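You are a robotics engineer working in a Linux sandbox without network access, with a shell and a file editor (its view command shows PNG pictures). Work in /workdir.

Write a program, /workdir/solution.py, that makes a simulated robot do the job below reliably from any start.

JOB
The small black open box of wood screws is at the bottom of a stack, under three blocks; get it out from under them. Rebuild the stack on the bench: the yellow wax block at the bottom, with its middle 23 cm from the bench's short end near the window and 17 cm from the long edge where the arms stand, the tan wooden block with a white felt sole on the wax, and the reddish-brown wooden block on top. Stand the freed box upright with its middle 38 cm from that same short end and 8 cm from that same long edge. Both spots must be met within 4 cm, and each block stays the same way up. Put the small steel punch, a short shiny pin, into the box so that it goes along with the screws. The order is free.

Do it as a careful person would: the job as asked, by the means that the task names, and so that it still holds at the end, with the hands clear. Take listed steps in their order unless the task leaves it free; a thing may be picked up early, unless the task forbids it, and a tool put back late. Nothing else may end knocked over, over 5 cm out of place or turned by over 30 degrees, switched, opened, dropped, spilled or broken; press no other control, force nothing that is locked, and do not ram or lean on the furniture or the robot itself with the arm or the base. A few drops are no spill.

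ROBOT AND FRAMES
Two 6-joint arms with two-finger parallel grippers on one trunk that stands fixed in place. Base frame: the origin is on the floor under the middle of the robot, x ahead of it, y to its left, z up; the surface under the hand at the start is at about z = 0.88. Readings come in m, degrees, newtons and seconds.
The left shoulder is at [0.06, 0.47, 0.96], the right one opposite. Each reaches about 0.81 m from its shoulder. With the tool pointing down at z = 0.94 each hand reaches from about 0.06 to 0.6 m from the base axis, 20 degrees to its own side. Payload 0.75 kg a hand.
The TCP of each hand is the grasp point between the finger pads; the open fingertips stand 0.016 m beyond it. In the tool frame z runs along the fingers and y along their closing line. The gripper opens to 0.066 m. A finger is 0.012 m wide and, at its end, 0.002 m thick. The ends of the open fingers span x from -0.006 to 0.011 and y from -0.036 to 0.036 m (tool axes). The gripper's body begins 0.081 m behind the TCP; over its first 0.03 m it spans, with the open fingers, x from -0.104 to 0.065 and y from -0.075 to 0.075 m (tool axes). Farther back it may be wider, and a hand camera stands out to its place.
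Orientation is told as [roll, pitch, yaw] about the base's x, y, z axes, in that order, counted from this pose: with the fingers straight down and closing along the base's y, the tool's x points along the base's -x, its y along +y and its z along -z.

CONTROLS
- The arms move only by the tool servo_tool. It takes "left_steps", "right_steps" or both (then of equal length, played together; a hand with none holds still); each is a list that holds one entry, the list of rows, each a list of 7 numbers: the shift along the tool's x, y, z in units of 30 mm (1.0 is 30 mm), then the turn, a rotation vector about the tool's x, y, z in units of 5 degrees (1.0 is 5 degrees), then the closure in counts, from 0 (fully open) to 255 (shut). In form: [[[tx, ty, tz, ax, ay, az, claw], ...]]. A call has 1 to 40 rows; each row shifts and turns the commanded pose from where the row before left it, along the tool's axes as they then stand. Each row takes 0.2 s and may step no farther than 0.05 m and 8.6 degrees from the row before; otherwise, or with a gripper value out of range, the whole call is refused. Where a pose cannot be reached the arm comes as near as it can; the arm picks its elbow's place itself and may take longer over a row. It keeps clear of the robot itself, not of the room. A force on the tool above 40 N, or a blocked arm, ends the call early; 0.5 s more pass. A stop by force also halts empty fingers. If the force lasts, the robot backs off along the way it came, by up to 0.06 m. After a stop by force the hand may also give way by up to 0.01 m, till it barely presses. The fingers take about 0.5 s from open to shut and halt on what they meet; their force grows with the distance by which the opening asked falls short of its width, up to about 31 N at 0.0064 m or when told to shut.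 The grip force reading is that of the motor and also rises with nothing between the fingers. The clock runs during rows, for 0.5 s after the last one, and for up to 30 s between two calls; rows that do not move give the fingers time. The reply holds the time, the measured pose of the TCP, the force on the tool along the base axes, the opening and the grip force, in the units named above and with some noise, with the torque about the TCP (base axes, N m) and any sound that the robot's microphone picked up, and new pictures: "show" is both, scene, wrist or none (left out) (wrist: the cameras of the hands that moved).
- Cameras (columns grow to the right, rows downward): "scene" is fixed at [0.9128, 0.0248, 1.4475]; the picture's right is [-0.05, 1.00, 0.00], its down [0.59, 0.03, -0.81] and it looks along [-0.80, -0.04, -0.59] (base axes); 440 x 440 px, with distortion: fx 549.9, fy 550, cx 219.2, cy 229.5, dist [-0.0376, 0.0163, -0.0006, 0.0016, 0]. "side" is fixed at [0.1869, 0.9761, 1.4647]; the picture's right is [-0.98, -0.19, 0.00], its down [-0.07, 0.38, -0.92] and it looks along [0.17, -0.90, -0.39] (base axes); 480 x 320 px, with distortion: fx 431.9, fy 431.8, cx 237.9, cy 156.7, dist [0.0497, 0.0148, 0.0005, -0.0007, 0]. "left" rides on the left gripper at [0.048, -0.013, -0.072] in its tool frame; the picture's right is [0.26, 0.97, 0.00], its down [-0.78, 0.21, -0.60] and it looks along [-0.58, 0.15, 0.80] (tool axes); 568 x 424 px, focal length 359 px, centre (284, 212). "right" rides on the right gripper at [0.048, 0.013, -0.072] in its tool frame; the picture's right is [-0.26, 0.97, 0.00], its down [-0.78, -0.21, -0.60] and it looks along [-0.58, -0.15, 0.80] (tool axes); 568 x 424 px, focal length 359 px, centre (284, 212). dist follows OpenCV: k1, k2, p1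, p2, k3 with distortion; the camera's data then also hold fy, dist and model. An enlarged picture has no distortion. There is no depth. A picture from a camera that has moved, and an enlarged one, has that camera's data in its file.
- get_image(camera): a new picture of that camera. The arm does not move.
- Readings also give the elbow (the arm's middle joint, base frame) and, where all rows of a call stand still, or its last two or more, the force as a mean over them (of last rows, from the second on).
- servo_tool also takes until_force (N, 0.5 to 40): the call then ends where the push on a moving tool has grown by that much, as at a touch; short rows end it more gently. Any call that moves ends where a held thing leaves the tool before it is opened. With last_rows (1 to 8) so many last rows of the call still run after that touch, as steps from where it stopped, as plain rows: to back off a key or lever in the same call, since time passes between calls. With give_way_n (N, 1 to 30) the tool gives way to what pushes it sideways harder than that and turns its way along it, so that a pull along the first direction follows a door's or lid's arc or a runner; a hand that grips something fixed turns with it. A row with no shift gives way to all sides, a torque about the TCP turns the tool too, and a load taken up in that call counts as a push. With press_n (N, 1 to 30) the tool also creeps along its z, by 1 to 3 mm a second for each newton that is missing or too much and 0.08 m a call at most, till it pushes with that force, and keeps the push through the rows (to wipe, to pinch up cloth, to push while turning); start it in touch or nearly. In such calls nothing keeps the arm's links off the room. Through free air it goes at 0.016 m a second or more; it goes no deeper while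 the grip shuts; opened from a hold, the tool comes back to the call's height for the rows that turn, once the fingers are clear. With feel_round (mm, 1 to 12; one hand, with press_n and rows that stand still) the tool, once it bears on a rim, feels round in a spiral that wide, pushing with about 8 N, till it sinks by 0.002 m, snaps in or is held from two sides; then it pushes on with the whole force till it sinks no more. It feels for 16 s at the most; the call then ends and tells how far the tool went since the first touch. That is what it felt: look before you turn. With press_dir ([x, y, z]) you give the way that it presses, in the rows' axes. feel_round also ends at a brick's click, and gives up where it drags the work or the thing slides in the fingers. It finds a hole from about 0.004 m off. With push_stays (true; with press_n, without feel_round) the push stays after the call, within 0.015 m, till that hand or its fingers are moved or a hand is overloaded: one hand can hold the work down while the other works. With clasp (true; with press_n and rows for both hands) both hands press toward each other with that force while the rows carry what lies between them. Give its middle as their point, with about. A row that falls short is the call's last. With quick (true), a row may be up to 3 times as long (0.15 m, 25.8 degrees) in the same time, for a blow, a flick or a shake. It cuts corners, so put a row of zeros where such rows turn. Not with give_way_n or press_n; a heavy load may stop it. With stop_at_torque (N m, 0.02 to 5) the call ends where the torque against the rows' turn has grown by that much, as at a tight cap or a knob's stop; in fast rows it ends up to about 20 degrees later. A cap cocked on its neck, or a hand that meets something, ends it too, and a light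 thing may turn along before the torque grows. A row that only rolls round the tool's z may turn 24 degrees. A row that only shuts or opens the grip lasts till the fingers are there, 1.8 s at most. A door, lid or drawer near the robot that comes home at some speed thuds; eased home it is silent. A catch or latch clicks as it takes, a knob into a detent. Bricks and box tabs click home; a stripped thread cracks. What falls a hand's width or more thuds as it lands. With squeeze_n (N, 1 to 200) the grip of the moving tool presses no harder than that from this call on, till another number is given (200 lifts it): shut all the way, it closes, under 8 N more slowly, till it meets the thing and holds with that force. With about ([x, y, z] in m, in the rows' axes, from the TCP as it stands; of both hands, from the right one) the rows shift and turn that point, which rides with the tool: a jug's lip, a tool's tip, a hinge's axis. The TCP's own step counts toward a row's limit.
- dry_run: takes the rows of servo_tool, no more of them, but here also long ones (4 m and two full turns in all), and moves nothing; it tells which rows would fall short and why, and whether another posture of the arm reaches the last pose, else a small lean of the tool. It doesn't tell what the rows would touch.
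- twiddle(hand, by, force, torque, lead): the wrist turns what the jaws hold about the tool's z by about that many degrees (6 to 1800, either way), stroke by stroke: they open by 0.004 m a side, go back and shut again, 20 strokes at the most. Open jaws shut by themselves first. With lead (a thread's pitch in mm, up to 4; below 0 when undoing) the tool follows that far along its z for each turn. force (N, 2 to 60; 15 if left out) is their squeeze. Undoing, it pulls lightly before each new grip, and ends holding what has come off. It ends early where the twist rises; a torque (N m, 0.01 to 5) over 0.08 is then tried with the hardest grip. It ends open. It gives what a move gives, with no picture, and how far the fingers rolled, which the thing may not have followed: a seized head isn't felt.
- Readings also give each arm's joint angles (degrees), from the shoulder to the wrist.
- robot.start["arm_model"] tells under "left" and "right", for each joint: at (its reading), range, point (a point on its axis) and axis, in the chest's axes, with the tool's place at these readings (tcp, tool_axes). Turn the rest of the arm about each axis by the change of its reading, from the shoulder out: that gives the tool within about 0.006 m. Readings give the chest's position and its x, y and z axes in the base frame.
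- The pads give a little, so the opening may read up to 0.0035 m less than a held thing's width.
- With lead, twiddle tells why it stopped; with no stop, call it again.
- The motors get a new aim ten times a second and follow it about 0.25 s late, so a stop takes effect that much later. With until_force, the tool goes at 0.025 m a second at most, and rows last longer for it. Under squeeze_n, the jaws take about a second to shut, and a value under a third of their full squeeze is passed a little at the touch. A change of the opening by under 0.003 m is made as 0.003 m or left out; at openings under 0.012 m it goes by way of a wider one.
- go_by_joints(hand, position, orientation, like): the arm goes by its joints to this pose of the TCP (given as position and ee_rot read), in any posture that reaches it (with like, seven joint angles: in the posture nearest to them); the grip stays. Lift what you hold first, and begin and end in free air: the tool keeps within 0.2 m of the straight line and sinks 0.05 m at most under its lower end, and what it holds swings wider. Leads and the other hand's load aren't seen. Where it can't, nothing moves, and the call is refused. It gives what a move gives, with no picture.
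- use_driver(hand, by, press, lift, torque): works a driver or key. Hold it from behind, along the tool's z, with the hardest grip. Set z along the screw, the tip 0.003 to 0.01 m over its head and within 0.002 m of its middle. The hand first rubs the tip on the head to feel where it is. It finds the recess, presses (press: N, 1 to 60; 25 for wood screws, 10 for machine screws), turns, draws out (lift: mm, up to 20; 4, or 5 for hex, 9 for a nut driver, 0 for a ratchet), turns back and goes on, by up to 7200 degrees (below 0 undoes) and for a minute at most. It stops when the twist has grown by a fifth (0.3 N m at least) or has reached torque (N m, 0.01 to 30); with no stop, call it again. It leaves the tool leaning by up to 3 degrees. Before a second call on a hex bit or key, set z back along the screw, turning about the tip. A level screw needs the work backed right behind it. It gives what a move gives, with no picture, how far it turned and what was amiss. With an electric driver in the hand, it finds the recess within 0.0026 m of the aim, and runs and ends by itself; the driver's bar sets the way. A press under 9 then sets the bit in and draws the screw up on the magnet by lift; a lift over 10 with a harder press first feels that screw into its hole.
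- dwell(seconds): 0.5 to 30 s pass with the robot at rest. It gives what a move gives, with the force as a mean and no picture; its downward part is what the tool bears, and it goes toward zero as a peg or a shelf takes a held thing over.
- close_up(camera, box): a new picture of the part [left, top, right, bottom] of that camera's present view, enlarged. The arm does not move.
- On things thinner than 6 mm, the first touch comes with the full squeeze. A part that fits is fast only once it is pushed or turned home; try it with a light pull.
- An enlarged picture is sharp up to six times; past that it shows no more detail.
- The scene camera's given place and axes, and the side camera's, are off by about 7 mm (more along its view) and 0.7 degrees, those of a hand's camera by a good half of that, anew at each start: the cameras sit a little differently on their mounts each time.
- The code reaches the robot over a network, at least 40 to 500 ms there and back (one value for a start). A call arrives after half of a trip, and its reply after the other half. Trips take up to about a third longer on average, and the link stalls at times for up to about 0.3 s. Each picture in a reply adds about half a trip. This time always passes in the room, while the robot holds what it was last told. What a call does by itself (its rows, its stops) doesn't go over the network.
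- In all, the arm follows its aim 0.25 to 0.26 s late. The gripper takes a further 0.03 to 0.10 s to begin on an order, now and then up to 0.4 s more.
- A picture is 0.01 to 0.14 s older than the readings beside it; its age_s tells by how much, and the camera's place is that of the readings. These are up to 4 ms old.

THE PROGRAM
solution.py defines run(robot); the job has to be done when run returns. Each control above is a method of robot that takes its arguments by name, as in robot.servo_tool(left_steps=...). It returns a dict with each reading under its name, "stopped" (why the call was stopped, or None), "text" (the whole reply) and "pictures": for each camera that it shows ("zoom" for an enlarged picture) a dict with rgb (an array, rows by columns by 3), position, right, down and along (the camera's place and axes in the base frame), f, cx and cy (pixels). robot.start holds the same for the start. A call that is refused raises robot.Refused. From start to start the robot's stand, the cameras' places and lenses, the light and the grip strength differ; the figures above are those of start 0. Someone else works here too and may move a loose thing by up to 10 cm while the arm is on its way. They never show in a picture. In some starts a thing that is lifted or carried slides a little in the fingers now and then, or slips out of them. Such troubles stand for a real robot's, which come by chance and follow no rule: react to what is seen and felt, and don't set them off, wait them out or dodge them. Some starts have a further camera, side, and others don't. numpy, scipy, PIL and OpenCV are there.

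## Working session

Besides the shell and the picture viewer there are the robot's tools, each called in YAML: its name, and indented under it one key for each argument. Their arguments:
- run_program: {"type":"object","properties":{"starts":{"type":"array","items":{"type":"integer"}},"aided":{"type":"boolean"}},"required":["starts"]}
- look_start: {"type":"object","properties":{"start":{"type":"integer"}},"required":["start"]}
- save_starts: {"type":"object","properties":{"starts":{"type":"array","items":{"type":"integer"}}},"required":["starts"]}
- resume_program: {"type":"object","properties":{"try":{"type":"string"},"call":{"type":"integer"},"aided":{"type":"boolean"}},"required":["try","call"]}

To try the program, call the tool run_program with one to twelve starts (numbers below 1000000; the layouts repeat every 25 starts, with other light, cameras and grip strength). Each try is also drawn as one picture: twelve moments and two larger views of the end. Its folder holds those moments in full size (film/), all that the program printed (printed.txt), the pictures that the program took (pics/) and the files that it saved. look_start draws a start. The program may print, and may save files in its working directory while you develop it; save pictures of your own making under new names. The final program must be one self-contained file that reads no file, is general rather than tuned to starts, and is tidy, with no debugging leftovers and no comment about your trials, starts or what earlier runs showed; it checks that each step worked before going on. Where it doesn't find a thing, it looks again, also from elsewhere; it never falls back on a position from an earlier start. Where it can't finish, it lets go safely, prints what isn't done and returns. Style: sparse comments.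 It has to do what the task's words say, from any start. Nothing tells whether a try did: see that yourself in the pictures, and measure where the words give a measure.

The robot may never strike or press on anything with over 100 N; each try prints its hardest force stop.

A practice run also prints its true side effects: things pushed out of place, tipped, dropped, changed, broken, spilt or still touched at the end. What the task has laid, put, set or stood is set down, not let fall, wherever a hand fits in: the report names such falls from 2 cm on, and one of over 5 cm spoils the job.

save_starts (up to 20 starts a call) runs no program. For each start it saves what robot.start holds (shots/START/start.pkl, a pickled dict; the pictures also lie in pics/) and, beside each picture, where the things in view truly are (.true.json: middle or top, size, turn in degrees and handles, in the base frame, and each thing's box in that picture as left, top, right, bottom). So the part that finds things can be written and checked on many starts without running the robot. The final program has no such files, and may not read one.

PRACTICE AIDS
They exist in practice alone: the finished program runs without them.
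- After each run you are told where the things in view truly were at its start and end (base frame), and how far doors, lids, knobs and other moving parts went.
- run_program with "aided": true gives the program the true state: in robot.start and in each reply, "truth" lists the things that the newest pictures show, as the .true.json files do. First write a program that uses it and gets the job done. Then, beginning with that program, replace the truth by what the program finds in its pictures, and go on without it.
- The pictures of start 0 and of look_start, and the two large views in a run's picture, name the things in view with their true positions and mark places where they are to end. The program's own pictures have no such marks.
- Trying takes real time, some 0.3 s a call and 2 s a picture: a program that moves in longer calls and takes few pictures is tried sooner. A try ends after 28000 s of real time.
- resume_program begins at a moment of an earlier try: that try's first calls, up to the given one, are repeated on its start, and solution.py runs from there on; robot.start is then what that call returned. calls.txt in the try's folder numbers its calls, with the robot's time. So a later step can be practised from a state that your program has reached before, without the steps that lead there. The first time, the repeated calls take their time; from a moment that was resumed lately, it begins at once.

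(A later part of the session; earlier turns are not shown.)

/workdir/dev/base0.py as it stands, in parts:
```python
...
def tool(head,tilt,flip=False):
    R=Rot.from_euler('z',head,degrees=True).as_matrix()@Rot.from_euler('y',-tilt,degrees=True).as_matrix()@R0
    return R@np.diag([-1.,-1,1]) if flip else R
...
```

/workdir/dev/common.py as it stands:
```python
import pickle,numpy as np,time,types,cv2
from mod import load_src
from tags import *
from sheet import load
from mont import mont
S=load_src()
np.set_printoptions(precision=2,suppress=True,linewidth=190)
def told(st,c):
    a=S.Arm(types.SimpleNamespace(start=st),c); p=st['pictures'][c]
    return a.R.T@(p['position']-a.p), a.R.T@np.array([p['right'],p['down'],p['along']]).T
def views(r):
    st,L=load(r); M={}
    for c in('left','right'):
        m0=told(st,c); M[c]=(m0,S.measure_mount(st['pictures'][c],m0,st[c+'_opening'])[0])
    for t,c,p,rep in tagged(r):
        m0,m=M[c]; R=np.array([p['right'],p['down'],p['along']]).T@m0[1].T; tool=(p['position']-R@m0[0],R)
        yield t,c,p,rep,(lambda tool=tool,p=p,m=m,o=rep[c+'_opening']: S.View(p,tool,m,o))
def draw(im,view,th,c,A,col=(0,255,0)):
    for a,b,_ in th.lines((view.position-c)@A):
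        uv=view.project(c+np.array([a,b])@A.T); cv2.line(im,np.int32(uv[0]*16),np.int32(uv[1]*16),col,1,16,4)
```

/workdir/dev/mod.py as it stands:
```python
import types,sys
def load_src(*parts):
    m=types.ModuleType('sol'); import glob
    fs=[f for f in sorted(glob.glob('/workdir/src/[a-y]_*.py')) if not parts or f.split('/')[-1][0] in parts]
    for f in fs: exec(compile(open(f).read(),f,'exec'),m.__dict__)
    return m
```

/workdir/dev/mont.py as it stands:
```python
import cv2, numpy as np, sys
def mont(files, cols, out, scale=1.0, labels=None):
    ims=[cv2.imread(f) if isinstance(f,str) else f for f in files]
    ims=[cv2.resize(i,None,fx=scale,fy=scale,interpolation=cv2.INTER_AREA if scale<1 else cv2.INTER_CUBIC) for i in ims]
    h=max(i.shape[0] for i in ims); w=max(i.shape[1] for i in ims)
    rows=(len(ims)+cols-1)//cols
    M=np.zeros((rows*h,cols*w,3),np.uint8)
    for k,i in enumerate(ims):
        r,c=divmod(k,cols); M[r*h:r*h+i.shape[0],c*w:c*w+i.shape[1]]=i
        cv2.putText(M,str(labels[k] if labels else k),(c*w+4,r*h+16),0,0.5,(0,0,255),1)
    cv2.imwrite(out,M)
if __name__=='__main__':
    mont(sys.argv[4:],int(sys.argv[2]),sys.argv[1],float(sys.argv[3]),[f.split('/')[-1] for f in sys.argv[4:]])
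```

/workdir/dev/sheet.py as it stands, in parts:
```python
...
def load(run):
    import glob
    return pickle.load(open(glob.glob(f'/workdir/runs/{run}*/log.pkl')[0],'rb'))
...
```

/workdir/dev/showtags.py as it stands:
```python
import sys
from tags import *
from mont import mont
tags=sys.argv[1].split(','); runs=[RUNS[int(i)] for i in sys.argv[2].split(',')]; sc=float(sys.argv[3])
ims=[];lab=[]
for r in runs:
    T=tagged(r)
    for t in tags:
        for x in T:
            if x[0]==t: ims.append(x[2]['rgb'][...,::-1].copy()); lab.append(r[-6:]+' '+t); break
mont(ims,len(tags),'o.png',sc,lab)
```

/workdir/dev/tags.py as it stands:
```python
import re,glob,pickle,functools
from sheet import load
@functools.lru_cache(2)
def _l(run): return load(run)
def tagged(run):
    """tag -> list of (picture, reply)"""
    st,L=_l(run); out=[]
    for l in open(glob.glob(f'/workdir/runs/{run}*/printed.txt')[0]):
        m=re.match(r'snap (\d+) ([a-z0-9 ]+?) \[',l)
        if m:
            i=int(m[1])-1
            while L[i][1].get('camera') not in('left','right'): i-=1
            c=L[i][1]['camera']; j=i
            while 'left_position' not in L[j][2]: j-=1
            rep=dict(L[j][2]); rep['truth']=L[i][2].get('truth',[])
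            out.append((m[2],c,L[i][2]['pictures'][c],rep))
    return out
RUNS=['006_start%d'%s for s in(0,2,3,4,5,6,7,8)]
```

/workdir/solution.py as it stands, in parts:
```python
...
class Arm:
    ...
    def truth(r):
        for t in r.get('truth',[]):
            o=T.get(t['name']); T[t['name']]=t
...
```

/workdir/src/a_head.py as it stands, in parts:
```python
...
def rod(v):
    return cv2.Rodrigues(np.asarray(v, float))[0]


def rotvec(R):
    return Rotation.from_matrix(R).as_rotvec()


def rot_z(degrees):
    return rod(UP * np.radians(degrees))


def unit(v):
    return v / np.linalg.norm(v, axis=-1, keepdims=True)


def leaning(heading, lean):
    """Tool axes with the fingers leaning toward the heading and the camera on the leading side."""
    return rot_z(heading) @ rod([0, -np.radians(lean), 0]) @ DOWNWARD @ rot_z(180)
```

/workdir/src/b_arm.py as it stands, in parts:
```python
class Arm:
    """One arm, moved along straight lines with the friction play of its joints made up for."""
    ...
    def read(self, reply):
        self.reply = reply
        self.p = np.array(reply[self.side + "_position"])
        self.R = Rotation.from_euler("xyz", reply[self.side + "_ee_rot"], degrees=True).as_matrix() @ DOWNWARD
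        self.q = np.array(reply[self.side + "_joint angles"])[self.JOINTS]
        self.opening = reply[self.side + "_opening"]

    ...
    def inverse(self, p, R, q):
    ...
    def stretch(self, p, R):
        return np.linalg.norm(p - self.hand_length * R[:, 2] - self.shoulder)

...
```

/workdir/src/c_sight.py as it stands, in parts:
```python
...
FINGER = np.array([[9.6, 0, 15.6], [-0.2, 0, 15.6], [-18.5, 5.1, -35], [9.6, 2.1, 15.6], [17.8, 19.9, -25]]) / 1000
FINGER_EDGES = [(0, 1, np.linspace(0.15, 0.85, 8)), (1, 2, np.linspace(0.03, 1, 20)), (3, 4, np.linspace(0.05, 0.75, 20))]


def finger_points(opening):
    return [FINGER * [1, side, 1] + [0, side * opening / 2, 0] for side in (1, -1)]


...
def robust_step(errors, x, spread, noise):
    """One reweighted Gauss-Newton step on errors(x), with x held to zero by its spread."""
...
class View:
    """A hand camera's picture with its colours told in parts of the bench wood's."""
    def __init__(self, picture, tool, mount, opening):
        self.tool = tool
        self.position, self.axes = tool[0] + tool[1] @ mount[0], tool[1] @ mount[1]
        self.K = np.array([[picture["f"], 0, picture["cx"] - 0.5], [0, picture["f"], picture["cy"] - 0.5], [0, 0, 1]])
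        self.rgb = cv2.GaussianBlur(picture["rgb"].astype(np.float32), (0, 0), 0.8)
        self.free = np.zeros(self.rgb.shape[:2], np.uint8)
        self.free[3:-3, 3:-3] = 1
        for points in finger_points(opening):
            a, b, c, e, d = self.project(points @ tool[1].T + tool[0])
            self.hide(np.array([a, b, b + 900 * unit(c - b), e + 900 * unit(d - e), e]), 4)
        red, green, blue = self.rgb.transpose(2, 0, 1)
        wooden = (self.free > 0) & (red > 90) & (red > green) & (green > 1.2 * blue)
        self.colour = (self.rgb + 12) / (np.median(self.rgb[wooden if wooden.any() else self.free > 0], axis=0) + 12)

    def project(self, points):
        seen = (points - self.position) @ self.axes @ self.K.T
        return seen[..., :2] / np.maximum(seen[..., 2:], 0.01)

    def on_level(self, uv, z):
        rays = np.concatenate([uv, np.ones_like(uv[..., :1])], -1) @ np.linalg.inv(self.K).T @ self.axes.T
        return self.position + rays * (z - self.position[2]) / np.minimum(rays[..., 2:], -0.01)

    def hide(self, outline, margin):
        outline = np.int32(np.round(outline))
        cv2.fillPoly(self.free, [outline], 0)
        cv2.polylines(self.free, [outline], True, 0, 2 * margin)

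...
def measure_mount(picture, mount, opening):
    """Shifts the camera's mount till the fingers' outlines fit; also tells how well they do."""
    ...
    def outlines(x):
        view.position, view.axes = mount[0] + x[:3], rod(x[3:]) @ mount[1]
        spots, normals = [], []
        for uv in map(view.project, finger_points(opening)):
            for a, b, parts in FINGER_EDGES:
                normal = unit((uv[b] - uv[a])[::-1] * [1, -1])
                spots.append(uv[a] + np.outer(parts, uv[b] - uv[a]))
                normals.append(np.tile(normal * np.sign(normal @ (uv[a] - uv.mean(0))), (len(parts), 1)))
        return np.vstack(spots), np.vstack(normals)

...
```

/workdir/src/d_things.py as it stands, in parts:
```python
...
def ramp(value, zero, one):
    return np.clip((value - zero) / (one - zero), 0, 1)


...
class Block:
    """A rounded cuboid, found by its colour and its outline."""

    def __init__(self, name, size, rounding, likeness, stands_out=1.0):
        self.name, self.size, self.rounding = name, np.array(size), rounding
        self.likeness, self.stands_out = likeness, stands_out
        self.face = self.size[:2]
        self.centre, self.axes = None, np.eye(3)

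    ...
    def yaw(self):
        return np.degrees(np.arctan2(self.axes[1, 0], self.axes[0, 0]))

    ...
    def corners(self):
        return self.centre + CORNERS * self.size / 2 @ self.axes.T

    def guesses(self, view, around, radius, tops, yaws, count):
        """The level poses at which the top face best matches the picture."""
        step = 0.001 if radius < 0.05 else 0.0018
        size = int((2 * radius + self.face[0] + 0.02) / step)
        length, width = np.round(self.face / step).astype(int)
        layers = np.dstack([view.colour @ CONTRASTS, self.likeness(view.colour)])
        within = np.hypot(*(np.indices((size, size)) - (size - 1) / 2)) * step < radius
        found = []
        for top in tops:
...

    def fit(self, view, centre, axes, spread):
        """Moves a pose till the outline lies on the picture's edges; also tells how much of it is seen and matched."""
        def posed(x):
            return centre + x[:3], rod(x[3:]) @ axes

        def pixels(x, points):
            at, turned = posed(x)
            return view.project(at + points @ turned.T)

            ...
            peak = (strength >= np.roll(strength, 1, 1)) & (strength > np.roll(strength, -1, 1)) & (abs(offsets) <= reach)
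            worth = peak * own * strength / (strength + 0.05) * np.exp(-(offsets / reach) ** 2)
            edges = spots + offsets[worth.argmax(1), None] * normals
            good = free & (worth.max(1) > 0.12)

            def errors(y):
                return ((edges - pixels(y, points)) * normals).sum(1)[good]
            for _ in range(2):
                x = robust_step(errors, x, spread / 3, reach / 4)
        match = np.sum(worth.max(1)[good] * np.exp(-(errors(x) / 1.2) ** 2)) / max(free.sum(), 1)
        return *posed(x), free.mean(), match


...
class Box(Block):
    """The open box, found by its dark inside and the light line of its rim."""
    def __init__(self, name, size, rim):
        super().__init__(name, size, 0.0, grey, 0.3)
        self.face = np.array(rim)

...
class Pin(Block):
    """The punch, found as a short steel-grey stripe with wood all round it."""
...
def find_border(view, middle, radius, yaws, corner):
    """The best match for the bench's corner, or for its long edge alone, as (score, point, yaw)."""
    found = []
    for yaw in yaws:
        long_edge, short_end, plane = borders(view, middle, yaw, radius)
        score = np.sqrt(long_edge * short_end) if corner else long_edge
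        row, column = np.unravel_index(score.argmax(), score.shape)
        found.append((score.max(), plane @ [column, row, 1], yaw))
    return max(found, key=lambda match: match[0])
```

```bash
cd /workdir && for s in 0 2 3 4 7 8; do grep -E "^0\.[0-9]+ \[" runs/006_start$s*/printed.txt | awk '{printf "%s | ", $0} END{print ""}' | sed 's/  */ /g'; done; python - <<'E'
import pickle,sys,types,numpy as np
sys.path.insert(0,'dev')
from mod import load_src
S=load_src()
st=pickle.load(open('shots/0/start.pkl','rb'))
np.set_printoptions(precision=0,suppress=True,linewidth=170)
for side,like,P in(('left',[55,20,70,-20,80,-120.],[(0.404,0.15),(0.355,0.035),(0.5,0.08)]),('right',[35,20,70,30,70,120.],[(0.445,-0.115),(0.355,0.035),(0.5,0.03)])):
    a=S.Arm(types.SimpleNamespace(start=st),side); print(a.limits.T,a.hand_length,a.shoulder*1000)
    for p in P:
      p=np.array([*p,0.9])
      for lean in(10,25,38):
        row=[]
        for h in range(-180,181,30):
            h0=0 if side=='left' else 90
            q=np.array(like); q[5]-=(h-h0)
            q=a.inverse(p,S.leaning(h,lean),q)
            ok=a.stretch(p,S.leaning(h,lean))<a.REACH and (q>a.limits[:,0]+3).all() and (q<a.limits[:,1]-3).all()
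            row.append('%4d:%5s'%(h,'%d'%q[5] if ok else '-'))
        print(side[0],p[:2]*1000,lean,' '.join(row))
E
```

```text
0.92 [354.1 48.6 918.7] [0.4, -2.1, 6.7] | 0.91 [353.9 47.4 909.8] [1.1, -3.9, 6.9] | 0.905 [353.8 46.3 906.8] [1.7, -4.0, 8.1] | 0.9 [354.2 45.7 900.7] [-0.4, -4.2, 7.8] | 0.895 [354.5 45.5 899.7] [5.0, -10.9, 15.7] | 0.89 [354.8 45.2 899.7] [2.0, -7.1, 18.7] | 
0.92 [303.8 -17.6 918.5] [1.6, -5.5, 6.0] | 0.91 [305.2 -18. 914.7] [5.2, -14.7, 3.4] | 0.905 [305.3 -16.9 903.5] [1.1, -6.1, 6.0] | 0.9 [304.5 -16.3 899.7] [9.2, -24.2, 1.1] | 0.895 [304.8 -16.6 898.8] [-4.1, 11.0, 6.2] | 0.89 [304.9 -16.8 898.7] [-1.6, -0.6, 14.6] | 
0.92 [358.3 51.4 918.9] [1.9, -3.2, 6.3] | 0.91 [358.3 49.7 913.4] [3.8, -8.8, 9.8] | 0.905 [358.9 49. 910.5] [0.3, -2.6, 8.5] | 0.9 [359.3 49.3 906. ] [2.0, -6.6, 6.0] | 0.895 [359.1 50. 900.3] [3.3, -8.8, 14.9] | 0.89 [359.1 49.7 900.3] [4.2, -8.2, 19.7] | 
0.92 [307.8 39. 919.9] [1.8, -4.3, 4.6] | 0.91 [306.1 38.7 910.7] [1.7, -3.6, 4.7] | 0.905 [306.1 38.6 906.1] [0.9, -3.6, 5.5] | 0.9 [306.1 39.3 900.2] [-1.6, 1.2, 5.9] | 0.895 [306.9 37.5 900.1] [2.1, -4.6, 12.3] | 0.89 [307. 36.8 900.1] [-0.1, -4.3, 17.3] | 
0.92 [306.3 36.9 919.8] [1.7, -2.9, 6.3] | 0.91 [307.2 36.5 909.6] [0.3, -3.1, 6.0] | 0.905 [307.1 36.9 904.4] [0.9, -3.3, 6.6] | 0.9 [307.2 36.9 900.4] [1.4, -4.3, 7.0] | 0.895 [307.6 36.4 898.8] [-4.9, 8.2, 7.7] | 0.89 [307.7 36.3 898.7] [1.5, -8.9, 19.8] | 
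0.92 [309.5 4.6 919.9] [4.7, -11.3, 10.0] | 0.91 [310.8 3.2 915.6] [0.0, -3.3, 9.4] | 0.905 [311.2 3.3 910.6] [1.1, -7.9, 10.6] | 0.9 [310.5 5.3 901.3] [1.7, -6.2, 7.3] | 0.895 [310.4 4.3 900.2] [2.2, -5.2, 11.5] | 0.89 [310.6 4.3 900.1] [0.0, -8.1, 18.0] | 
[[-175. -104.    2. -175. -105. -175.]
 [ 175.   70.  178.  175.  126.  175.]] 0.19970723572269483 [ 60. 470. 960.]
l [404. 150.] 10 -180:   38 -150:   66 -120:   94  -90:  125  -60:    -  -30: -164    0: -130   30:  -98   60:  -70   90:  -42  120:    -  150:    -  180:    -
l [404. 150.] 25 -180:   36 -150:   58 -120:   81  -90:  -71  -60:    -  -30: -156    0: -113   30:  -84   60:  -61   90:  -39  120:    -  150:    -  180:    -
l [404. 150.] 38 -180:   37 -150:   54 -120:   70  -90:  -92  -60:    -  -30: -131    0:  -90   30:  -72   60:  -57   90:    -  120:    -  150:    -  180:    -
l [355.  35.] 10 -180:   52 -150:   80 -120:  109  -90:  141  -60:    -  -30: -150    0: -118   30:  -88   60:  -59   90:  -32  120:    -  150:    -  180:    -
l [355.  35.] 25 -180:   51 -150:   73 -120:   96  -90:    -  -60:    -  -30: -138    0: -104   30:  -79   60:  -57   90:    -  120:    -  150:    -  180:    -
l [355.  35.] 38 -180:    - -150:   68 -120:   83  -90:  -73  -60:    -  -30: -116    0:  -88   30:  -72   60:    -   90:    -  120:    -  150:    -  180:    -
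l [500.  80.] 10 -180:    - -150:    - -120:    -  -90:    -  -60:    -  -30: -167    0: -135   30: -105   60:    -   90:    -  120:    -  150:    -  180:    -
l [500.  80.] 25 -180:    - -150:    - -120:   92  -90:    -  -60:    -  -30: -162    0: -124   30:  -97   60:    -   90:    -  120:    -  150:    -  180:    -
l [500.  80.] 38 -180:    - -150:    - -120:    -  -90:  -77  -60:    -  -30: -151    0: -107   30:  -88   60:    -   90:    -  120:    -  150:    -  180:    -
[[-175. -104.    2. -175. -105. -175.]
 [ 175.   70.  178.  175.  126.  175.]] 0.19971932805815265 [  60. -470.  960.]
r [ 445. -115.] 10 -180:    - -150:    - -120:    -  -90:    -  -60:    -  -30:    -    0:    -   30:    -   60:  160   90:  126  120:   96  150:   67  180:   39
r [ 445. -115.] 25 -180:    - -150:    - -120:    -  -90:    -  -60:    -  -30:    -    0:    -   30:    -   60:  151   90:  112  120:   85  150:   63  180:    -
r [ 445. -115.] 38 -180:    - -150:    - -120:    -  -90:    -  -60:    -  -30:    -    0:    -   30:    -   60:  130   90:   94  120:   76  150:   62  180:    -
r [355.  35.] 10 -180:    - -150:    - -120:    -  -90:    -  -60:    -  -30:    -    0:    -   30:    -   60:    -   90:  146  120:  115  150:    -  180:    -
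r [355.  35.] 25 -180:    - -150:    - -120:    -  -90:    -  -60:    -  -30:    -    0:    -   30:    -   60:    -   90:  136  120:  105  150:    -  180:    -
r [355.  35.] 38 -180:    - -150:    - -120:    -  -90:    -  -60:    -  -30:    -    0:    -   30:    -   60:    -   90:  119  120:   94  150:    -  180:    -
r [500.  30.] 10 -180:    - -150:    - -120:    -  -90:    -  -60:    -  -30:    -    0:    -   30:    -   60:    -   90:    -  120:    -  150:    -  180:    -
r [500.  30.] 25 -180:    - -150:    - -120:    -  -90:    -  -60:    -  -30:    -    0:    -   30:    -   60:  165   90:    -  120:    -  150:    -  180:    -
r [500.  30.] 38 -180:    - -150:    - -120:    -  -90:    -  -60:    -  -30:    -    0:    -   30:    -   60:  158   90:  121  120:    -  150:    -  180:    -
```

```bash
cd /workdir/dev && python showtags.py "boxpre,boxclosed,boxlift" 7,2 0.8; grep -E "box" ../runs/006_start8*/printed.txt ../runs/006_start3*/printed.txt | cut -d: -f2-
```

```text
snap 89 boxview [398.5  19.9 991.8] 0.0659 0.2 [-11.1, 23.1, -6.9]
snap 91 boxpre [422.7   9.9 960.8] 0.0659 0.1 [-13.3, 21.7, -3.4]
snap 97 boxclosed [423.7  12.8 922.9] 0.0053 32.5 [-8.0, 11.3, 1.7]
snap 99 boxlift [423.9  17.6 935.3] 0.005 33.2 [-6.5, 12.8, -11.9]
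box of wood screws [0.43, 0.001, 0.918] yaw 5.0 tilt 1
snap 101 boxover [300.   22.  931.1] 0.005 33.2 [7.7, -22.8, -8.2]
box of wood screws [0.309, 0.008, 0.913] yaw 6.0 tilt 3
snap 107 boxleft [301.5  22.7 981.2] 0.0659 0.0 [-0.9, -1.1, -7.2]
box of wood screws [0.31, 0.006, 0.906] yaw 6.0 tilt 0
snap 91 boxview [448.9  70.  992.5] 0.066 0.1 [-10.8, 18.1, -4.6]
snap 93 boxpre [475.4  63.  963.1] 0.066 0.1 [-12.8, 15.5, -1.7]
snap 100 boxclosed [473.4  62.1 920.1] 0.0052 33.0 [4.1, -5.4, 0.4]
snap 102 boxlift [473.   65.7 930.3] 0.0052 33.1 [-1.2, 1.3, -13.9]
box of wood screws [0.478, 0.046, 0.916] yaw 5.0 tilt 1
snap 104 boxover [349.   70.1 935.3] 0.005 33.5 [8.5, -20.0, -7.9]
box of wood screws [0.356, 0.052, 0.921] yaw 6.0 tilt 1
snap 110 boxleft [349.6  67.9 986.1] 0.066 0.0 [4.8, -11.5, -2.7]
box of wood screws [0.358, 0.052, 0.906] yaw 6.0 tilt 0
```

View /workdir/dev/o.png

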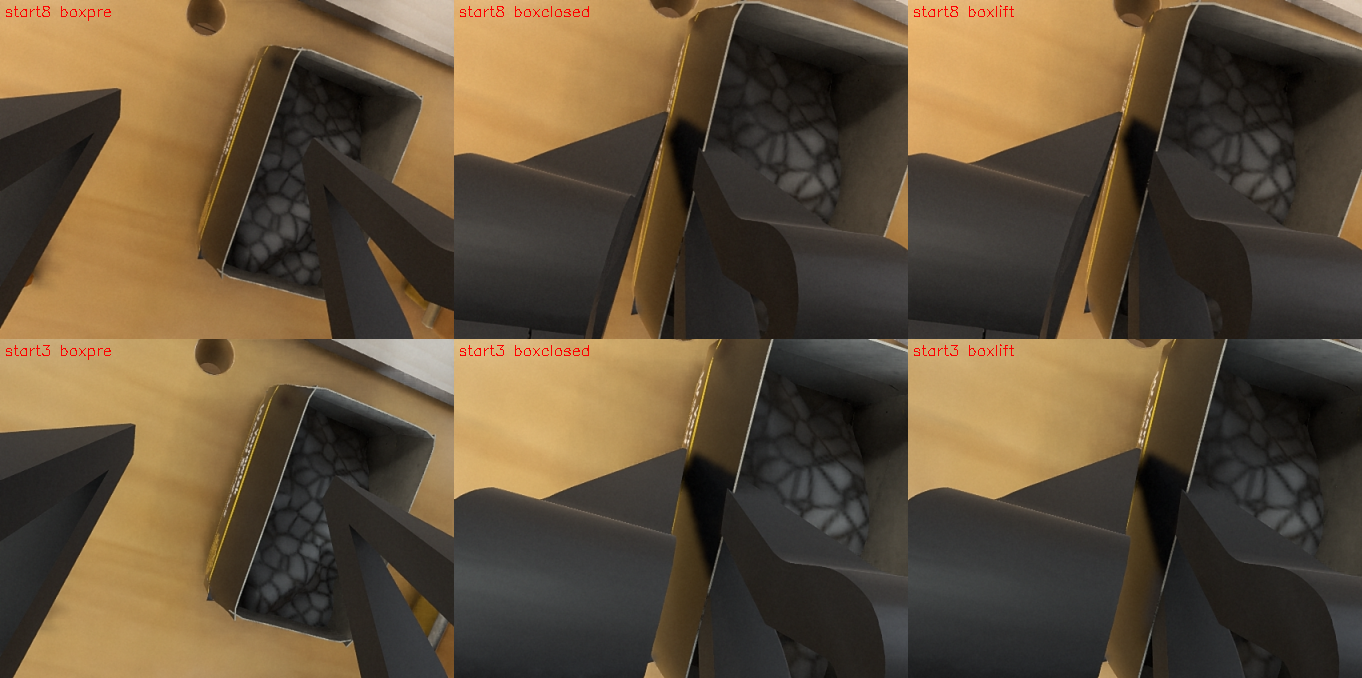

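```bash
cd /workdir && python - <<'E'
s=open('src/c_sight.py').read()
s=s.replace('''FINGER_EDGES =''','''KNUCKLE = np.array([[30, 3, -48], [30, 40, -48], [-10, 40, -55], [-10, 3, -55]]) / 1000
FINGER_EDGES =''')
s=s.replace('''def finger_points(opening):
    return [FINGER * [1, side, 1] + [0, side * opening / 2, 0] for side in (1, -1)]''','''def both_fingers(points, opening):
    return np.array([points * [1, side, 1] + [0, side * opening / 2, 0] for side in (1, -1)])''')
s=s.replace('''        for points in finger_points(opening):
            a, b, c, e, d = self.project(points @ tool[1].T + tool[0])
            self.hide(np.array([a, b, b + 900 * unit(c - b), e + 900 * unit(d - e), e]), 4)
''','''        for a, b, c, e, d in self.project(both_fingers(FINGER, opening) @ tool[1].T + tool[0]):
            self.hide(np.array([a, b, b + 900 * unit(c - b), e + 900 * unit(d - e), e]), 4)
        for outline in self.project(both_fingers(KNUCKLE, opening) @ tool[1].T + tool[0]):
            self.hide(outline, 4)
''')
s=s.replace("map(view.project, finger_points(opening))","view.project(both_fingers(FINGER, opening))")
open('src/c_sight.py','w').write(s)
s=open('src/d_things.py').read()
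s=s.replace("np.sqrt(long_edge * short_end)","np.sqrt(abs(long_edge * short_end))")
open('src/d_things.py','w').write(s)
E
cd dev && cat > t_box2.py <<'E'
from common import *
th=S.Box('box',[.112,.072,.052],[.097,.058]); ims=[]
for r in RUNS:
    row=[]
    for t,c,p,rep,mk in views(r):
        if t in('boxpre','boxclosed','boxlift','boxover'):
            tr=[x for x in rep['truth'] if x['name'].startswith('box')][0]; v=mk(); C=np.array(tr['centre'])
            G=th.guesses(v,C,0.03,C[2]+th.size[2]/2+np.array([-.008,-.004,0,.004,.008]),tr['yaw']+np.arange(-8,9,4),3)
            F=[th.fit(v,g[1],g[2],np.array([.005,.005,.005,.06,.06,.06])) for g in G]
            f=max(F,key=lambda f:f[3])
            w=S.rotvec(S.rot_z(tr['yaw'])@f[1].T); dp=C-(v.tool[0]+S.rod(w)@(f[0]-v.tool[0]))
            wall=(f[0]+f[1]@[0,.029,.026]-v.tool[0])@v.tool[1]
            row.append('%s %.2f %.2f w'%(t[3:6],f[2],f[3])+' '.join('%2.0f'%x for x in np.degrees(w))+' dp'+' '.join('%2.0f'%x for x in dp*1000)+' wall %.0f'%(wall[1]*1000))
        if r in(RUNS[2],RUNS[3]) and (t in('boxclosed','punchlift') or (t=='fingers' and .02<rep[c+'_opening']<.04 and c=='right')):
            v=mk(); im=np.uint8(255*(p['rgb'][...,::-1]/255)**.6).copy(); im[...,2][v.free==0]=200
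            if t=='boxclosed': draw(im,v,th,f[0],f[1])
            ims.append(im)
    print(r[-1],' | '.join(row))
mont(ims,3,'o.png',0.7)
E
python t_box2.py
```

```text
0 pre 0.80 0.67 w 3  1 -2 dp 1 15 -1 wall 17 | clo 0.27 0.45 w 1  2 -2 dp-2 17  4 wall 8 | lif 0.21 0.67 w 1  0 -2 dp 1 18 -2 wall 7 | ove 0.20 0.66 w 1  1 -1 dp 2 20 -1 wall 7
2 pre 0.81 0.64 w 4  1 -3 dp 0 -2  6 wall 7 | clo 0.38 0.69 w-0 -0 -3 dp-2 -1 -3 wall 5 | lif 0.40 0.69 w-2 -1 -3 dp-3 -1 -3 wall 6 | ove 0.43 0.60 w 3  1 -3 dp-2  2  4 wall 7
3 pre 0.78 0.74 w-1  2  5 dp 2 18 -3 wall 20 | clo 0.16 0.78 w 0  1  6 dp-3 21  4 wall 10 | lif 0.19 0.52 w-1  2  4 dp-4 22  7 wall 11 | ove 0.26 0.12 w-1 -0  5 dp-3 17  7 wall 5
4 pre 0.81 0.72 w 1 -1  1 dp-1  7  1 wall 10 | clo 0.39 0.74 w 0 -0  0 dp 1  8 -1 wall 6 | lif 0.41 0.67 w-1 -1  1 dp 0  8 -1 wall 6 | ove 0.39 0.74 w-2  0  0 dp 1  9 -2 wall 6
5 pre 0.81 0.68 w 2 -0 -3 dp-3  8  0 wall 10 | clo 0.35 0.34 w 0  1 -4 dp-3 10  4 wall 7 | lif 0.23 0.71 w 1  0 -3 dp-3 10  1 wall 7 | ove 0.27 0.57 w 1  1 -2 dp-0 11  1 wall 7
6 pre 0.80 0.71 w 0 -0  1 dp-4  8 -1 wall 12 | clo 0.23 0.62 w 2  1  1 dp-0 10  1 wall 8 | lif 0.24 0.59 w 2  1  1 dp-0  9  1 wall 8 | ove 0.24 0.59 w 4  2  1 dp 0 11  3 wall 8
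7 pre 0.79 0.64 w 4 -0  0 dp 2  5  7 wall 11 | clo 0.46 0.60 w 1 -1 -0 dp 1  6 -0 wall 5 | lif 0.48 0.61 w-1 -3  1 dp-0  7 -0 wall 6 | ove 0.48 0.61 w-2 -1 -0 dp 4  7  0 wall 6
8 pre 0.78 0.74 w 0  3  5 dp 3 19 -4 wall 21 | clo 0.53 0.45 w 2 -0  6 dp-6 22 11 wall 11 | lif 0.42 0.09 w 0  1 -8 dp 4 25 -0 wall 13 | ove 0.54 0.45 w 1 -0  6 dp-5 24 13 wall 11
```

View /workdir/dev/o.png

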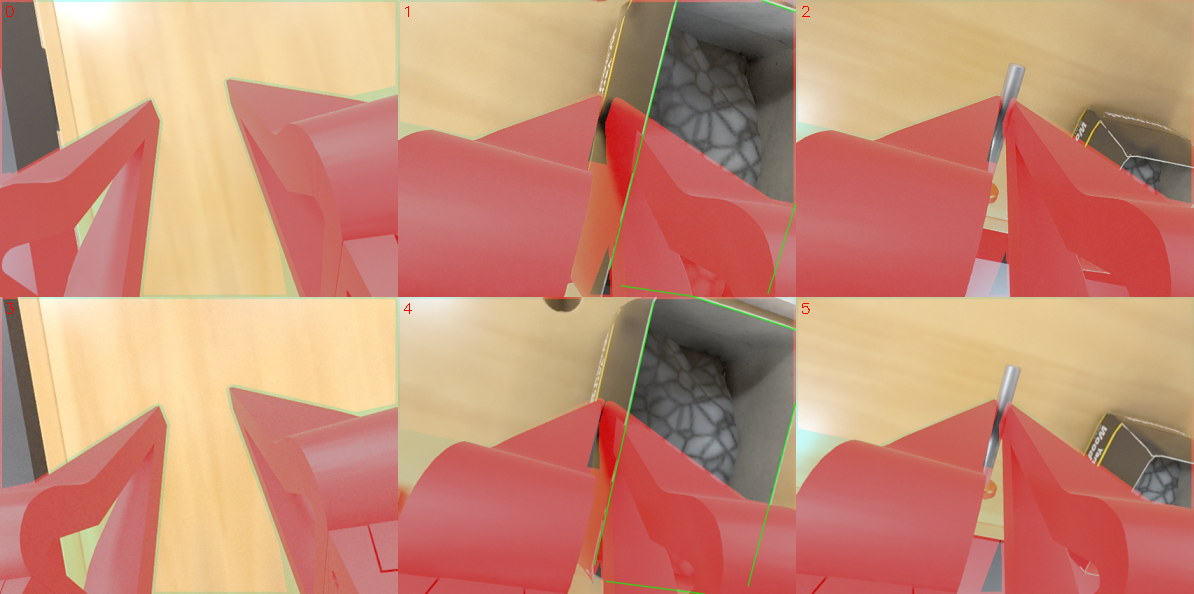

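```bash
cd /workdir && cat > src/a_head.py <<'E'
"""Frees the box of screws, rebuilds the stack of blocks, stands the box on its spot and puts the punch in it."""
import cv2
import numpy as np
from scipy.spatial.transform import Rotation

UP = np.array([0.0, 0.0, 1.0])
DOWNWARD = np.diag([-1.0, 1.0, -1.0])
FULL_OPEN = 0.066
BENCH_TOP = 0.88
# From the bench's long edge by the arms, and from its short end by the window on the robot's right.
STACK_SPOT = (0.17, 0.23)
BOX_SPOT = (0.08, 0.38)


class Trouble(Exception):
    pass


def rod(v):
    return cv2.Rodrigues(np.asarray(v, float))[0]


def rotvec(R):
    return Rotation.from_matrix(R).as_rotvec()


def rot_z(degrees):
    return rod(UP * np.radians(degrees))


def angle(R):
    return np.degrees(np.linalg.norm(rotvec(R)))


def bearing(v):
    return np.degrees(np.arctan2(v[1], v[0]))


def wrapped(degrees, period=360):
    return (degrees + period / 2) % period - period / 2


def unit(v):
    return v / np.linalg.norm(v, axis=-1, keepdims=True)


def apart(a, b):
    return np.linalg.norm(a[:2] - b[:2])


def leaning(heading, lean):
    """Tool axes with the fingers leaning toward the heading and the camera on the leading side."""
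    return rot_z(heading) @ rod([0, -np.radians(lean), 0]) @ DOWNWARD @ rot_z(180)


def line(start, end, step):
    """The poses on the straight way from one pose to another."""
    turn = start[1].T @ end[1]
    n = int(max(1, np.ceil(np.linalg.norm(end[0] - start[0]) / step), np.ceil(angle(turn) / 6)))
    return [(start[0] + (end[0] - start[0]) * k / n, start[1] @ rod(rotvec(turn) * k / n)) for k in range(1, n + 1)]
E
cat > src/b_arm.py <<'E'


class Arm:
    """One arm in the coordinates of its readings, moved with the friction play of its joints made up for."""

    JOINTS = [0, 1, 3, 4, 5, 6]
    PLAY = np.array([0.13, 1.1, 0.45, 0.2, 0.25, 0.25])
    SAG = np.array([0.05, -1.1, -0.35, 0.0, 0.0, 0.0])
    FINE = np.array([0.04, 0.08, 0.1, 0.1, 0.1, 0.1])
    REACH = 0.597

    def __init__(self, robot, side):
        self.robot, self.side = robot, side
        model, chest = robot.start["arm_model"][side], np.array(robot.start["chest position"])
        self.joint_axes = unit(np.array(model["axis"])[self.JOINTS])
        self.joint_points = np.array(model["point"])[self.JOINTS] + chest
        self.zero = np.array(model["at"])[self.JOINTS]
        self.limits = np.array(model["range"])[self.JOINTS]
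        self.tcp0 = np.array(model["tcp"]) + chest
        self.axes0 = Rotation.from_matrix(np.array(model["tool_axes"]).T).as_matrix()
        self.shoulder = self.joint_points[1]
        self.hand_length = np.linalg.norm(self.tcp0 - self.joint_points[4])
        self.claw = 0
        # How far the command has to lie from each joint to turn it down, and up.
        self.lag = np.array([self.SAG - self.PLAY, self.SAG + self.PLAY])
        self.read(robot.start)
        self.aim = (self.p, self.R)

    def read(self, reply):
        self.p = np.array(reply[self.side + "_position"])
        self.R = Rotation.from_euler("xyz", reply[self.side + "_ee_rot"], degrees=True).as_matrix() @ DOWNWARD
        self.q = np.array(reply[self.side + "_joint angles"])[self.JOINTS]
        self.opening = reply[self.side + "_opening"]

    def forward(self, q):
        R, t, axes, points = np.eye(3), np.zeros(3), [], []
        for axis, point, turned in zip(self.joint_axes, self.joint_points, np.radians(q - self.zero)):
            axes.append(R @ axis)
            points.append(R @ point + t)
            turn = rod(axis * turned)
            t, R = R @ (point - turn @ point) + t, R @ turn
        p = R @ self.tcp0 + t
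        return p, R @ self.axes0, np.c_[np.cross(axes, p - np.array(points)), axes].T

    def inverse(self, p, R, q):
        for _ in range(25):
            at, axes, J = self.forward(q)
            error = np.r_[p - at, rotvec(R @ axes.T)]
            if np.abs(error).max() < 3e-5:
                break
            q = q + np.clip(np.degrees(np.linalg.solve(J.T @ J + 1e-6 * np.eye(6), J.T @ error)), -15, 15)
        return q

    def to_wrist(self, p, R):
        return p - self.hand_length * R[:, 2] - self.shoulder

    def posture(self, p, R):
        """The joint angles that reach a pose with the elbow up."""
        q = np.array([bearing(self.to_wrist(p, R)) * self.joint_axes[0, 2], 20, 70, 0, 80, 0])
        q[5] = bearing(self.forward(q)[1].T @ R[:, 0]) * (self.joint_axes[5] @ self.axes0[:, 2])
        return wrapped(self.inverse(p, R, q))

    def allows(self, q, margin):
        return np.all((q > self.limits[:, 0] + margin) & (q < self.limits[:, 1] - margin))

    def play(self, rows, **options):
        """Runs the rows; tells whether they all ran."""
        for first in range(0, len(rows), 40):
            reply = self.robot.servo_tool(**{self.side + "_steps": [rows[first:first + 40]]}, **options)
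            self.read(reply)
            if reply["stopped"] or "out of reach" in reply["text"]:
                self.aim = (self.p, self.R)
                return False
        return True

    def follow(self, poses, learn):
        q = self.inverse(self.p, self.R, self.q)
        low, high = self.lag
        side = np.clip(2 * (self.inverse(*self.aim, q) - q - low) / (high - low) - 1, -1, 1)
        rows, run = [], np.zeros(6)
        for pose in poses:
            ahead = self.inverse(*pose, q)
            side = np.clip(side + 2 * (ahead - q) / self.FINE, -1, 1)
            run = np.where((ahead - q) * run > 0, run, 0) + ahead - q
            q = ahead
            for p, R in line(self.aim, self.forward(q + low + (high - low) * (side + 1) / 2)[:2], 0.045):
                rows.append([*(self.aim[1].T @ (p - self.aim[0]) / 0.03),
                             *(np.degrees(rotvec(self.aim[1].T @ R)) / 5), self.claw])
                self.aim = (p, R)
        if not self.play(rows + [[0] * 6 + [self.claw]]):
            return False
        if learn:
            miss = np.clip(q - self.inverse(self.p, self.R, q), -1.5, 1.5)
            low, high = low + 0.8 * miss * (run < -self.FINE), high + 0.8 * miss * (run > self.FINE)
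            half = np.clip((high - low) / 2, 0.5 * self.PLAY, 1.5 * self.PLAY)
            self.lag = (low + high) / 2 + np.array([-half, half])
        return True

    def fingers(self, width, **options):
        self.claw = int(round(255 * np.clip(1 - width / FULL_OPEN, 0, 1)))
        self.play([[0] * 6 + [self.claw]] * 3, **options)
        return self.opening
E
cat > src/e_hand.py <<'E'


class Hand(Arm):
    """An arm with its camera, in the room's coordinates: its readings put right by what it has seen."""

    def __init__(self, robot, side, heading, lean):
        super().__init__(robot, side)
        self.watching = leaning(heading, lean)
        self.twist, self.shift = np.eye(3), np.zeros(3)
        picture = robot.start["pictures"][side]
        axes = np.array([picture["right"], picture["down"], picture["along"]]).T
        self.told_mount = (self.R.T @ (picture["position"] - self.p), self.R.T @ axes)
        self.mount, self.mount_fit = measure_mount(picture, self.told_mount, self.opening)
        self.load, self.bare_lag = None, self.lag

    @property
    def at(self):
        return self.p + self.shift

    @property
    def axes(self):
        return self.twist @ self.R

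    def as_read(self, p, R):
        return p - self.shift, self.twist.T @ R

    def look(self):
        picture = self.robot.get_image(camera=self.side)["pictures"][self.side]
        if self.mount_fit < 0.7 and self.opening > 0.06:
            self.mount, self.mount_fit = max((self.mount, self.mount_fit), measure_mount(
                picture, self.told_mount, self.opening), key=lambda measured: measured[1])
        return View(picture, (self.at, self.axes), self.mount, self.opening)

    def stretch(self, p, R):
        return np.linalg.norm(self.to_wrist(*self.as_read(p, R)))

    def reaches(self, p, R):
        return self.stretch(p, R) < self.REACH - 0.002 and self.allows(self.posture(*self.as_read(p, R)), 5)

    def glides(self, poses):
        """Whether the arm gets through these poses without running into a joint's end."""
        q = self.q
        for pose in poses:
            q = self.inverse(*self.as_read(*pose), q)
            if not self.allows(q, 1):
                return False
        return True

    def in_reach(self, p, R, back=None):
        """The place itself, or else the nearest one within reach that lies back from it."""
        back = unit((self.shoulder - p) * [1, 1, 0]) if back is None else back
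        return next((p + d * back for d in np.arange(0, 0.4, 0.001) if self.stretch(p + d * back, R) < self.REACH), p)

    def go(self, poses, step=0.02, learn=True):
        ends = [(self.p, self.R)] + [self.as_read(*pose) for pose in poses]
        return self.follow([pose for a, b in zip(ends, ends[1:]) for pose in line(a, b, step)], learn)

    def settle(self, p, R, within=0.0015):
        for _ in range(3):
            if np.linalg.norm(self.at - p) < within and angle(self.axes.T @ R) < 2:
                break
            if not self.go([(p, R)], 0.01):
                return False
        return True

    def swing(self, p, R):
        p, R = self.as_read(p, R)
        orientation = Rotation.from_matrix(R @ DOWNWARD.T).as_euler("xyz", degrees=True)
        reply = self.robot.go_by_joints(hand=self.side, position=list(p), orientation=list(orientation),
                                        like=list(np.insert(self.posture(p, R), 2, 0.0)))
        self.read(reply)
        self.aim = (self.p, self.R) if reply["stopped"] else (p, R)
        return not reply["stopped"]

    def touch_down(self, p, R, beyond=0.02):
        """Lowers the hand through p till it stalls, then takes the push off; tells whether it met something."""
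        for height in np.arange(min(self.at[2] - p[2] - 0.004, 0.006), -beyond, -0.004):
            before = self.at[2]
            if not self.go([(p + height * UP, R)], 0.006, learn=False):
                return True
            if self.at[2] - p[2] - height > 0.007 and before - self.at[2] < 0.0015:
                self.go([(self.at, self.axes)], learn=False)
                return True
        return False

    def outline(self, opening):
        """Points all over the underside of the fingers, the gripper's body and the camera, in the tool frame."""
        fingers = [[x, y, 0.016 - depth] for depth in np.linspace(0, 0.072, 13)
                   for x in (-0.006 - 0.3 * depth, 0.011 + 0.3 * depth) for y in (0, 0.003 + 0.44 * depth)]
        body = [[x, y, -0.081] for x in np.linspace(-0.104, 0.065, 8) for y in np.linspace(-0.075, 0.075, 7)]
        camera = [[x, y, z] for x, z in ((0.035, -0.06), (0.065, -0.055)) for y in (-0.035, 0, 0.035)]
        return np.vstack([*both_fingers(np.array(fingers), opening), body, camera])

    def grasp(self, thing, width, squeeze):
        """Shuts the fingers on a thing; tells whether they stopped at about its width."""
        self.fingers(0, squeeze_n=squeeze)
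        if width[0] < self.opening < width[1]:
            self.load, self.bare_lag = thing, self.lag
            self.note_load()
        return self.load is not None

    def note_load(self):
        self.hold = (self.axes.T @ (self.load.centre - self.at), self.axes.T @ self.load.axes, self.opening)

    def holds(self):
        """Whether the load is still in the fingers; its place follows the hand."""
        self.load.centre, self.load.axes = self.at + self.axes @ self.hold[0], self.axes @ self.hold[1]
        return self.opening > max(0.001, self.hold[2] - 0.008)

    def release(self, width):
        self.fingers(width)
        if self.load:
            self.lag = self.bare_lag
        self.load = None
E
cat > src/f_job.py <<'E'


class Job:
    def __init__(self, robot):
        self.right, self.left = Hand(robot, "right", 90, 37), Hand(robot, "left", -10, 33)
        self.wax = Block("wax block", [0.070, 0.048, 0.024], 0.003, waxy)
        self.tan = Block("tan block", [0.080, 0.056, 0.024], 0.003, tan, stands_out=0.0)
        self.red = Block("reddish-brown block", [0.085, 0.045, 0.017], 0.0005, reddish)
        self.box = Box("box", [0.112, 0.072, 0.052], rim=[0.097, 0.058])
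        self.punch = Pin("punch", [0.053, 0.013, 0.010])
        self.pile = [self.wax, self.tan, self.red, self.box]
        self.things = self.pile + [self.punch]
        self.working = None
        self.corner, self.bench_yaw = None, 0.0
        self.to_do = ["rebuild the stack", "stand the box on its spot", "put the punch into the box"]

    # Moving

    def placed_things(self, *but):
        return [thing for thing in self.things if thing.centre is not None and thing not in but]

    def headroom(self, points, margin, *but):
        """How far the points are above the things under them."""
        room = np.inf
        for thing in self.placed_things(*but):
            half = thing.size[:2] / 2 if thing.seen else thing.size[0] / 2
            over = np.all(abs((points - thing.centre) @ rot_z(thing.yaw))[:, :2] < half + margin, axis=1)
            room = min(room, np.min(points[over, 2] - thing.top, initial=np.inf))
        return room

    def travel(self, hand, p, R):
        """Takes the hand and its load to a pose, over whatever stands in the way."""
        self.use(hand)
        p = hand.in_reach(p, R)
        points = hand.outline(hand.opening)
        if hand.load:
            points = np.vstack([points, hand.hold[0] + hand.load.underside() @ hand.hold[1].T])
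        way = [(hand.at, hand.axes)] + line((hand.at, hand.axes), (p, R), 0.015)
        if not hand.glides([(hand.in_reach(at, axes), axes) for at, axes in way[1:]]):
            high = max([1.05] + [thing.top + 0.11 for thing in self.placed_things(hand.load)])
            raised = hand.in_reach(np.r_[hand.at[:2], max(high, hand.at[2])], hand.axes)
            return (hand.go([(raised, hand.axes)]) and hand.swing(hand.in_reach(np.r_[p[:2], max(high, p[2])], R), R)
                    and hand.go([(p, R)]))
        heights = []
        for at, axes in way:
            world = at + points @ axes.T
            room = min(self.headroom(world, 0.015, hand.load), world[:, 2].min() - BENCH_TOP)
            heights.append(at[2] + max(0.0, 0.014 - room))
        heights = np.minimum(np.maximum.accumulate(heights), np.maximum.accumulate(heights[::-1])[::-1])
        poses = [(hand.in_reach(np.r_[at[:2], z], axes), axes) for (at, axes), z in zip(way, heights)]
        if apart(hand.at, p) < 0.015 and angle(hand.axes.T @ R) < 8:
            poses = []
        return hand.go(poses[int(heights[0] <= hand.at[2]):] + [(p, R)], 0.012 if hand.load else 0.02)

    def rise(self, hand, by):
        back = np.cross(hand.axes[:, 1], UP)
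        return hand.go([(hand.in_reach(hand.at + by * UP, hand.axes, unit(back)), hand.axes)], 0.01)

    def use(self, hand):
        if hand is not self.working:
            self.park(self.left if hand is self.right else self.right)
            self.working = hand

    def park(self, hand):
        rest = np.array([0.29, 0.6 * hand.shoulder[1], 1.11])
        if np.linalg.norm(hand.at - rest) > 0.04:
            self.working = hand
            self.travel(hand, rest, hand.axes if hand.at[2] > 1.1 else hand.watching)

    def hand_for(self, place):
        return self.right if self.right.stretch(place, self.right.watching) < Arm.REACH + 0.01 else self.left

    # Seeing

    def track(self, hand, thing, view=None):
        """Looks for a thing close to where it should be, and notes where it is."""
        view = view or hand.look()
        if thing is self.punch:
            return self.spot_punch(view, thing.centre, 0.035, thing.yaw + np.arange(-24, 25, 3))
        turns = np.arange(-12, 13, 4) if thing.seen else np.arange(-90, 90, 5)
        tops = thing.top + np.arange(-0.015, 0.016, 0.005)
        found = thing.best_fit(view, thing.guesses(view, thing.centre, 0.03, tops, thing.yaw + turns, 4))
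        if found:
            centre, axes = found
            tilt = np.cross(axes[:, 2], UP)
            if thing is not hand.load and np.linalg.norm(tilt) < 0.13:
                turn = rod(tilt * thing.trust * ramp(np.linalg.norm(centre - view.position), 0.26, 0.18))
                hand.twist = turn @ hand.twist
                centre, axes = hand.at + turn @ (centre - hand.at), rot_z(bearing(axes[:, 0]))
            thing.centre, thing.axes, thing.seen = centre, axes, True
        return bool(found)

    def spot_punch(self, view, around, radius, yaws):
        for thing in self.placed_things(self.punch):
            view.hide(cv2.convexHull(np.float32(view.project(thing.corners())))[:, 0], 2)
        level = np.r_[around[:2], BENCH_TOP + self.punch.size[2] / 2]
        score, centre, axes = self.punch.spot(view, level, radius, yaws)
        if score > 0.45:
            self.punch.centre, self.punch.axes, self.punch.seen = centre, axes, True
        return score > 0.45

    def scan(self, hand, thing, view, tops):
        """Looks for a thing all over the picture."""
        around = view.on_level(view.K[:2, 2] - [0, 40], BENCH_TOP)
        if thing is self.punch:
            return self.spot_punch(view, around, 0.18, np.arange(0, 180, 6))
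        tops = [top + d for top in tops for d in (-0.01, 0, 0.01)]
        before = thing.centre, thing.axes, thing.seen
        for _, thing.centre, thing.axes in thing.guesses(view, around, 0.17, tops, np.arange(0, 180, 6), 3):
            thing.seen = True
            if self.track(hand, thing, view):
                return True
        thing.centre, thing.axes, thing.seen = before
        return False

    def views_round(self, place, height):
        """Pictures from above the bench, taken ever farther from a place."""
        spots = [np.array([x, y, height]) for x in (0.34, 0.43, 0.50) for y in np.arange(-0.24, 0.25, 0.1)]
        for spot in sorted(spots, key=lambda spot: apart(spot, place)):
            hand = self.right if spot[1] < 0.0 else self.left
            self.travel(hand, spot, hand.watching)
            yield hand, hand.look()

    def search(self, thing):
        last = thing.centre if thing.centre is not None else self.box.centre + [-0.04, 0.1, 0]
        others = self.placed_things(thing, self.punch)
        tops = {round(top + thing.size[2], 2) for top in [BENCH_TOP] + [other.top for other in others]}
        for hand, view in self.views_round(last, max([1.04] + [other.top + 0.08 for other in others])):
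            if self.scan(hand, thing, view, tops):
                return
        raise Trouble(f"the {thing.name} can't be found")

    def inspect(self, thing, hand=None):
        """Looks at a thing from straight above, and searches for it if it isn't there."""
        for _ in range(3):
            if thing.centre is not None:
                eye = hand or self.hand_for(thing.centre)
                over = np.r_[thing.centre[:2], thing.top + 0.062] - 0.02 * np.cross(UP, eye.watching[:, 1])
                points = over + eye.outline(FULL_OPEN) @ eye.watching.T
                self.travel(eye, over + max(0.0, 0.03 - self.headroom(points, 0.02)) * UP, eye.watching)
                if self.track(eye, thing):
                    return
            self.search(thing)
        raise Trouble(f"the {thing.name} can't be made out from close by")

    def find_pile(self):
        for hand, view in self.views_round(np.array([0.43, -0.03]), 1.1):
            for k, thing in enumerate(self.pile[:3]):
                if self.scan(hand, thing, view, [BENCH_TOP + sum(lower.size[2] for lower in self.pile[k:])]):
                    for upper, lower in zip(self.pile[k:], self.pile[k + 1:]):
                        lower.centre = upper.centre - UP * (upper.size[2] + lower.size[2]) / 2
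                    return self.inspect(thing)
        raise Trouble("the stack can't be found")

    def find_corner(self):
        """Finds the bench's corner from high up, measures it from close by, and its long edge farther along."""
        hand, yaws = self.right, np.arange(-15, 15.1, 1.5)
        for x, y in ((0.32, -0.3), (0.27, -0.4), (0.38, -0.4), (0.3, -0.2), (0.32, -0.52)):
            self.travel(hand, np.array([x, y, 1.1]), hand.watching)
            score, corner, yaw = find_border(hand.look(), np.array([x, y, BENCH_TOP]), 0.2, yaws, True)
            if score < 0.7:
                continue
            self.travel(hand, corner + [0.02, 0.0, 0.1], hand.watching)
            score, corner, yaw = find_border(hand.look(), corner, 0.035, yaws, True)
            if score < 0.7:
                continue
            along = corner + rot_z(yaw) @ [0, 0.3, 0]
            self.travel(hand, along + [0.02, 0.0, 0.1], hand.watching)
            score, along, _ = find_border(hand.look(), along, 0.045, yaws, False)
            if score > 0.7:
                self.corner, self.bench_yaw = corner, bearing(along - corner) - 90
                return
        raise Trouble("the bench's corner can't be found")

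    def spot(self, measures):
        return self.corner + rot_z(self.bench_yaw) @ [*measures, 0]

    # Taking hold

    def choose(self, thing, options, opening):
        """The cheapest of the (cost, hand, place, axes) that is within reach and clear of the other things."""
        def cost(option):
            return option[0] + 600 * max(0.0, option[1].stretch(*option[2:]) - 0.58)
        for _, hand, p, R in sorted(options, key=cost):
            if hand.stretch(p, R) < hand.REACH:
                points = p + hand.outline(opening) @ R.T
                if self.headroom(points, 0.004, thing) > -0.003 and hand.reaches(p, R):
                    return hand, p, R
        return None

    def align(self, hand, thing, grip, height, within):
        """Brings the hand by sight to that height over its grip, which is told in the thing's axes."""
        def goal():
            p, R = thing.centre + thing.axes @ grip[0] + height * UP, thing.axes @ grip[1]
            return hand.in_reach(p, R, unit(np.cross(R[:, 1], UP))), R

        for attempt in range(4):
            if attempt == 0 and height > 0:
                self.travel(hand, *goal())
            elif attempt == 0:
                hand.go([goal()], 0.008)
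            if attempt == 0 and hand.at[2] - goal()[0][2] > 0.011 and height == 0:
                return False
            if attempt or height > 0:
                hand.settle(*goal(), within=min(within))
            if not self.track(hand, thing):
                return False
            p, R = goal()
            miss = abs((hand.at - p) @ rot_z(bearing(R[:, 1]) + 90)) / within
            if miss.max() < 1 and angle(hand.axes.T @ R) < 3.5:
                return True
        return miss.max() < 2

    def back_off(self, hand, width=FULL_OPEN):
        hand.release(width)
        self.rise(hand, 0.06)
        if width < FULL_OPEN:
            hand.fingers(FULL_OPEN)

    # The stack

    def take_block(self, block):
        tips = block.size[2] / 4
        options = []
        for turn in (0, 180, 8, -8, 172, 188):
            for lean in (35, 37, 39, 41, 28, 20, 10):
                R = block.axes @ leaning(turn, lean)
                p = block.centre + block.axes @ (rot_z(turn) @ [-0.008 * np.sin(np.radians(lean)), 0,
                                                                0.0165 + tips - block.size[2] / 2])
                off = abs(wrapped(block.yaw + turn - self.bench_yaw - 90))
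                options.append((abs(lean - 35) + 3 * abs(wrapped(turn, 180)) + off / 10, self.right, p, R))
        chosen = self.choose(block, options, FULL_OPEN)
        if not chosen:
            raise Trouble(f"the {block.name} lies where it can't be gripped")
        hand, p, R = chosen
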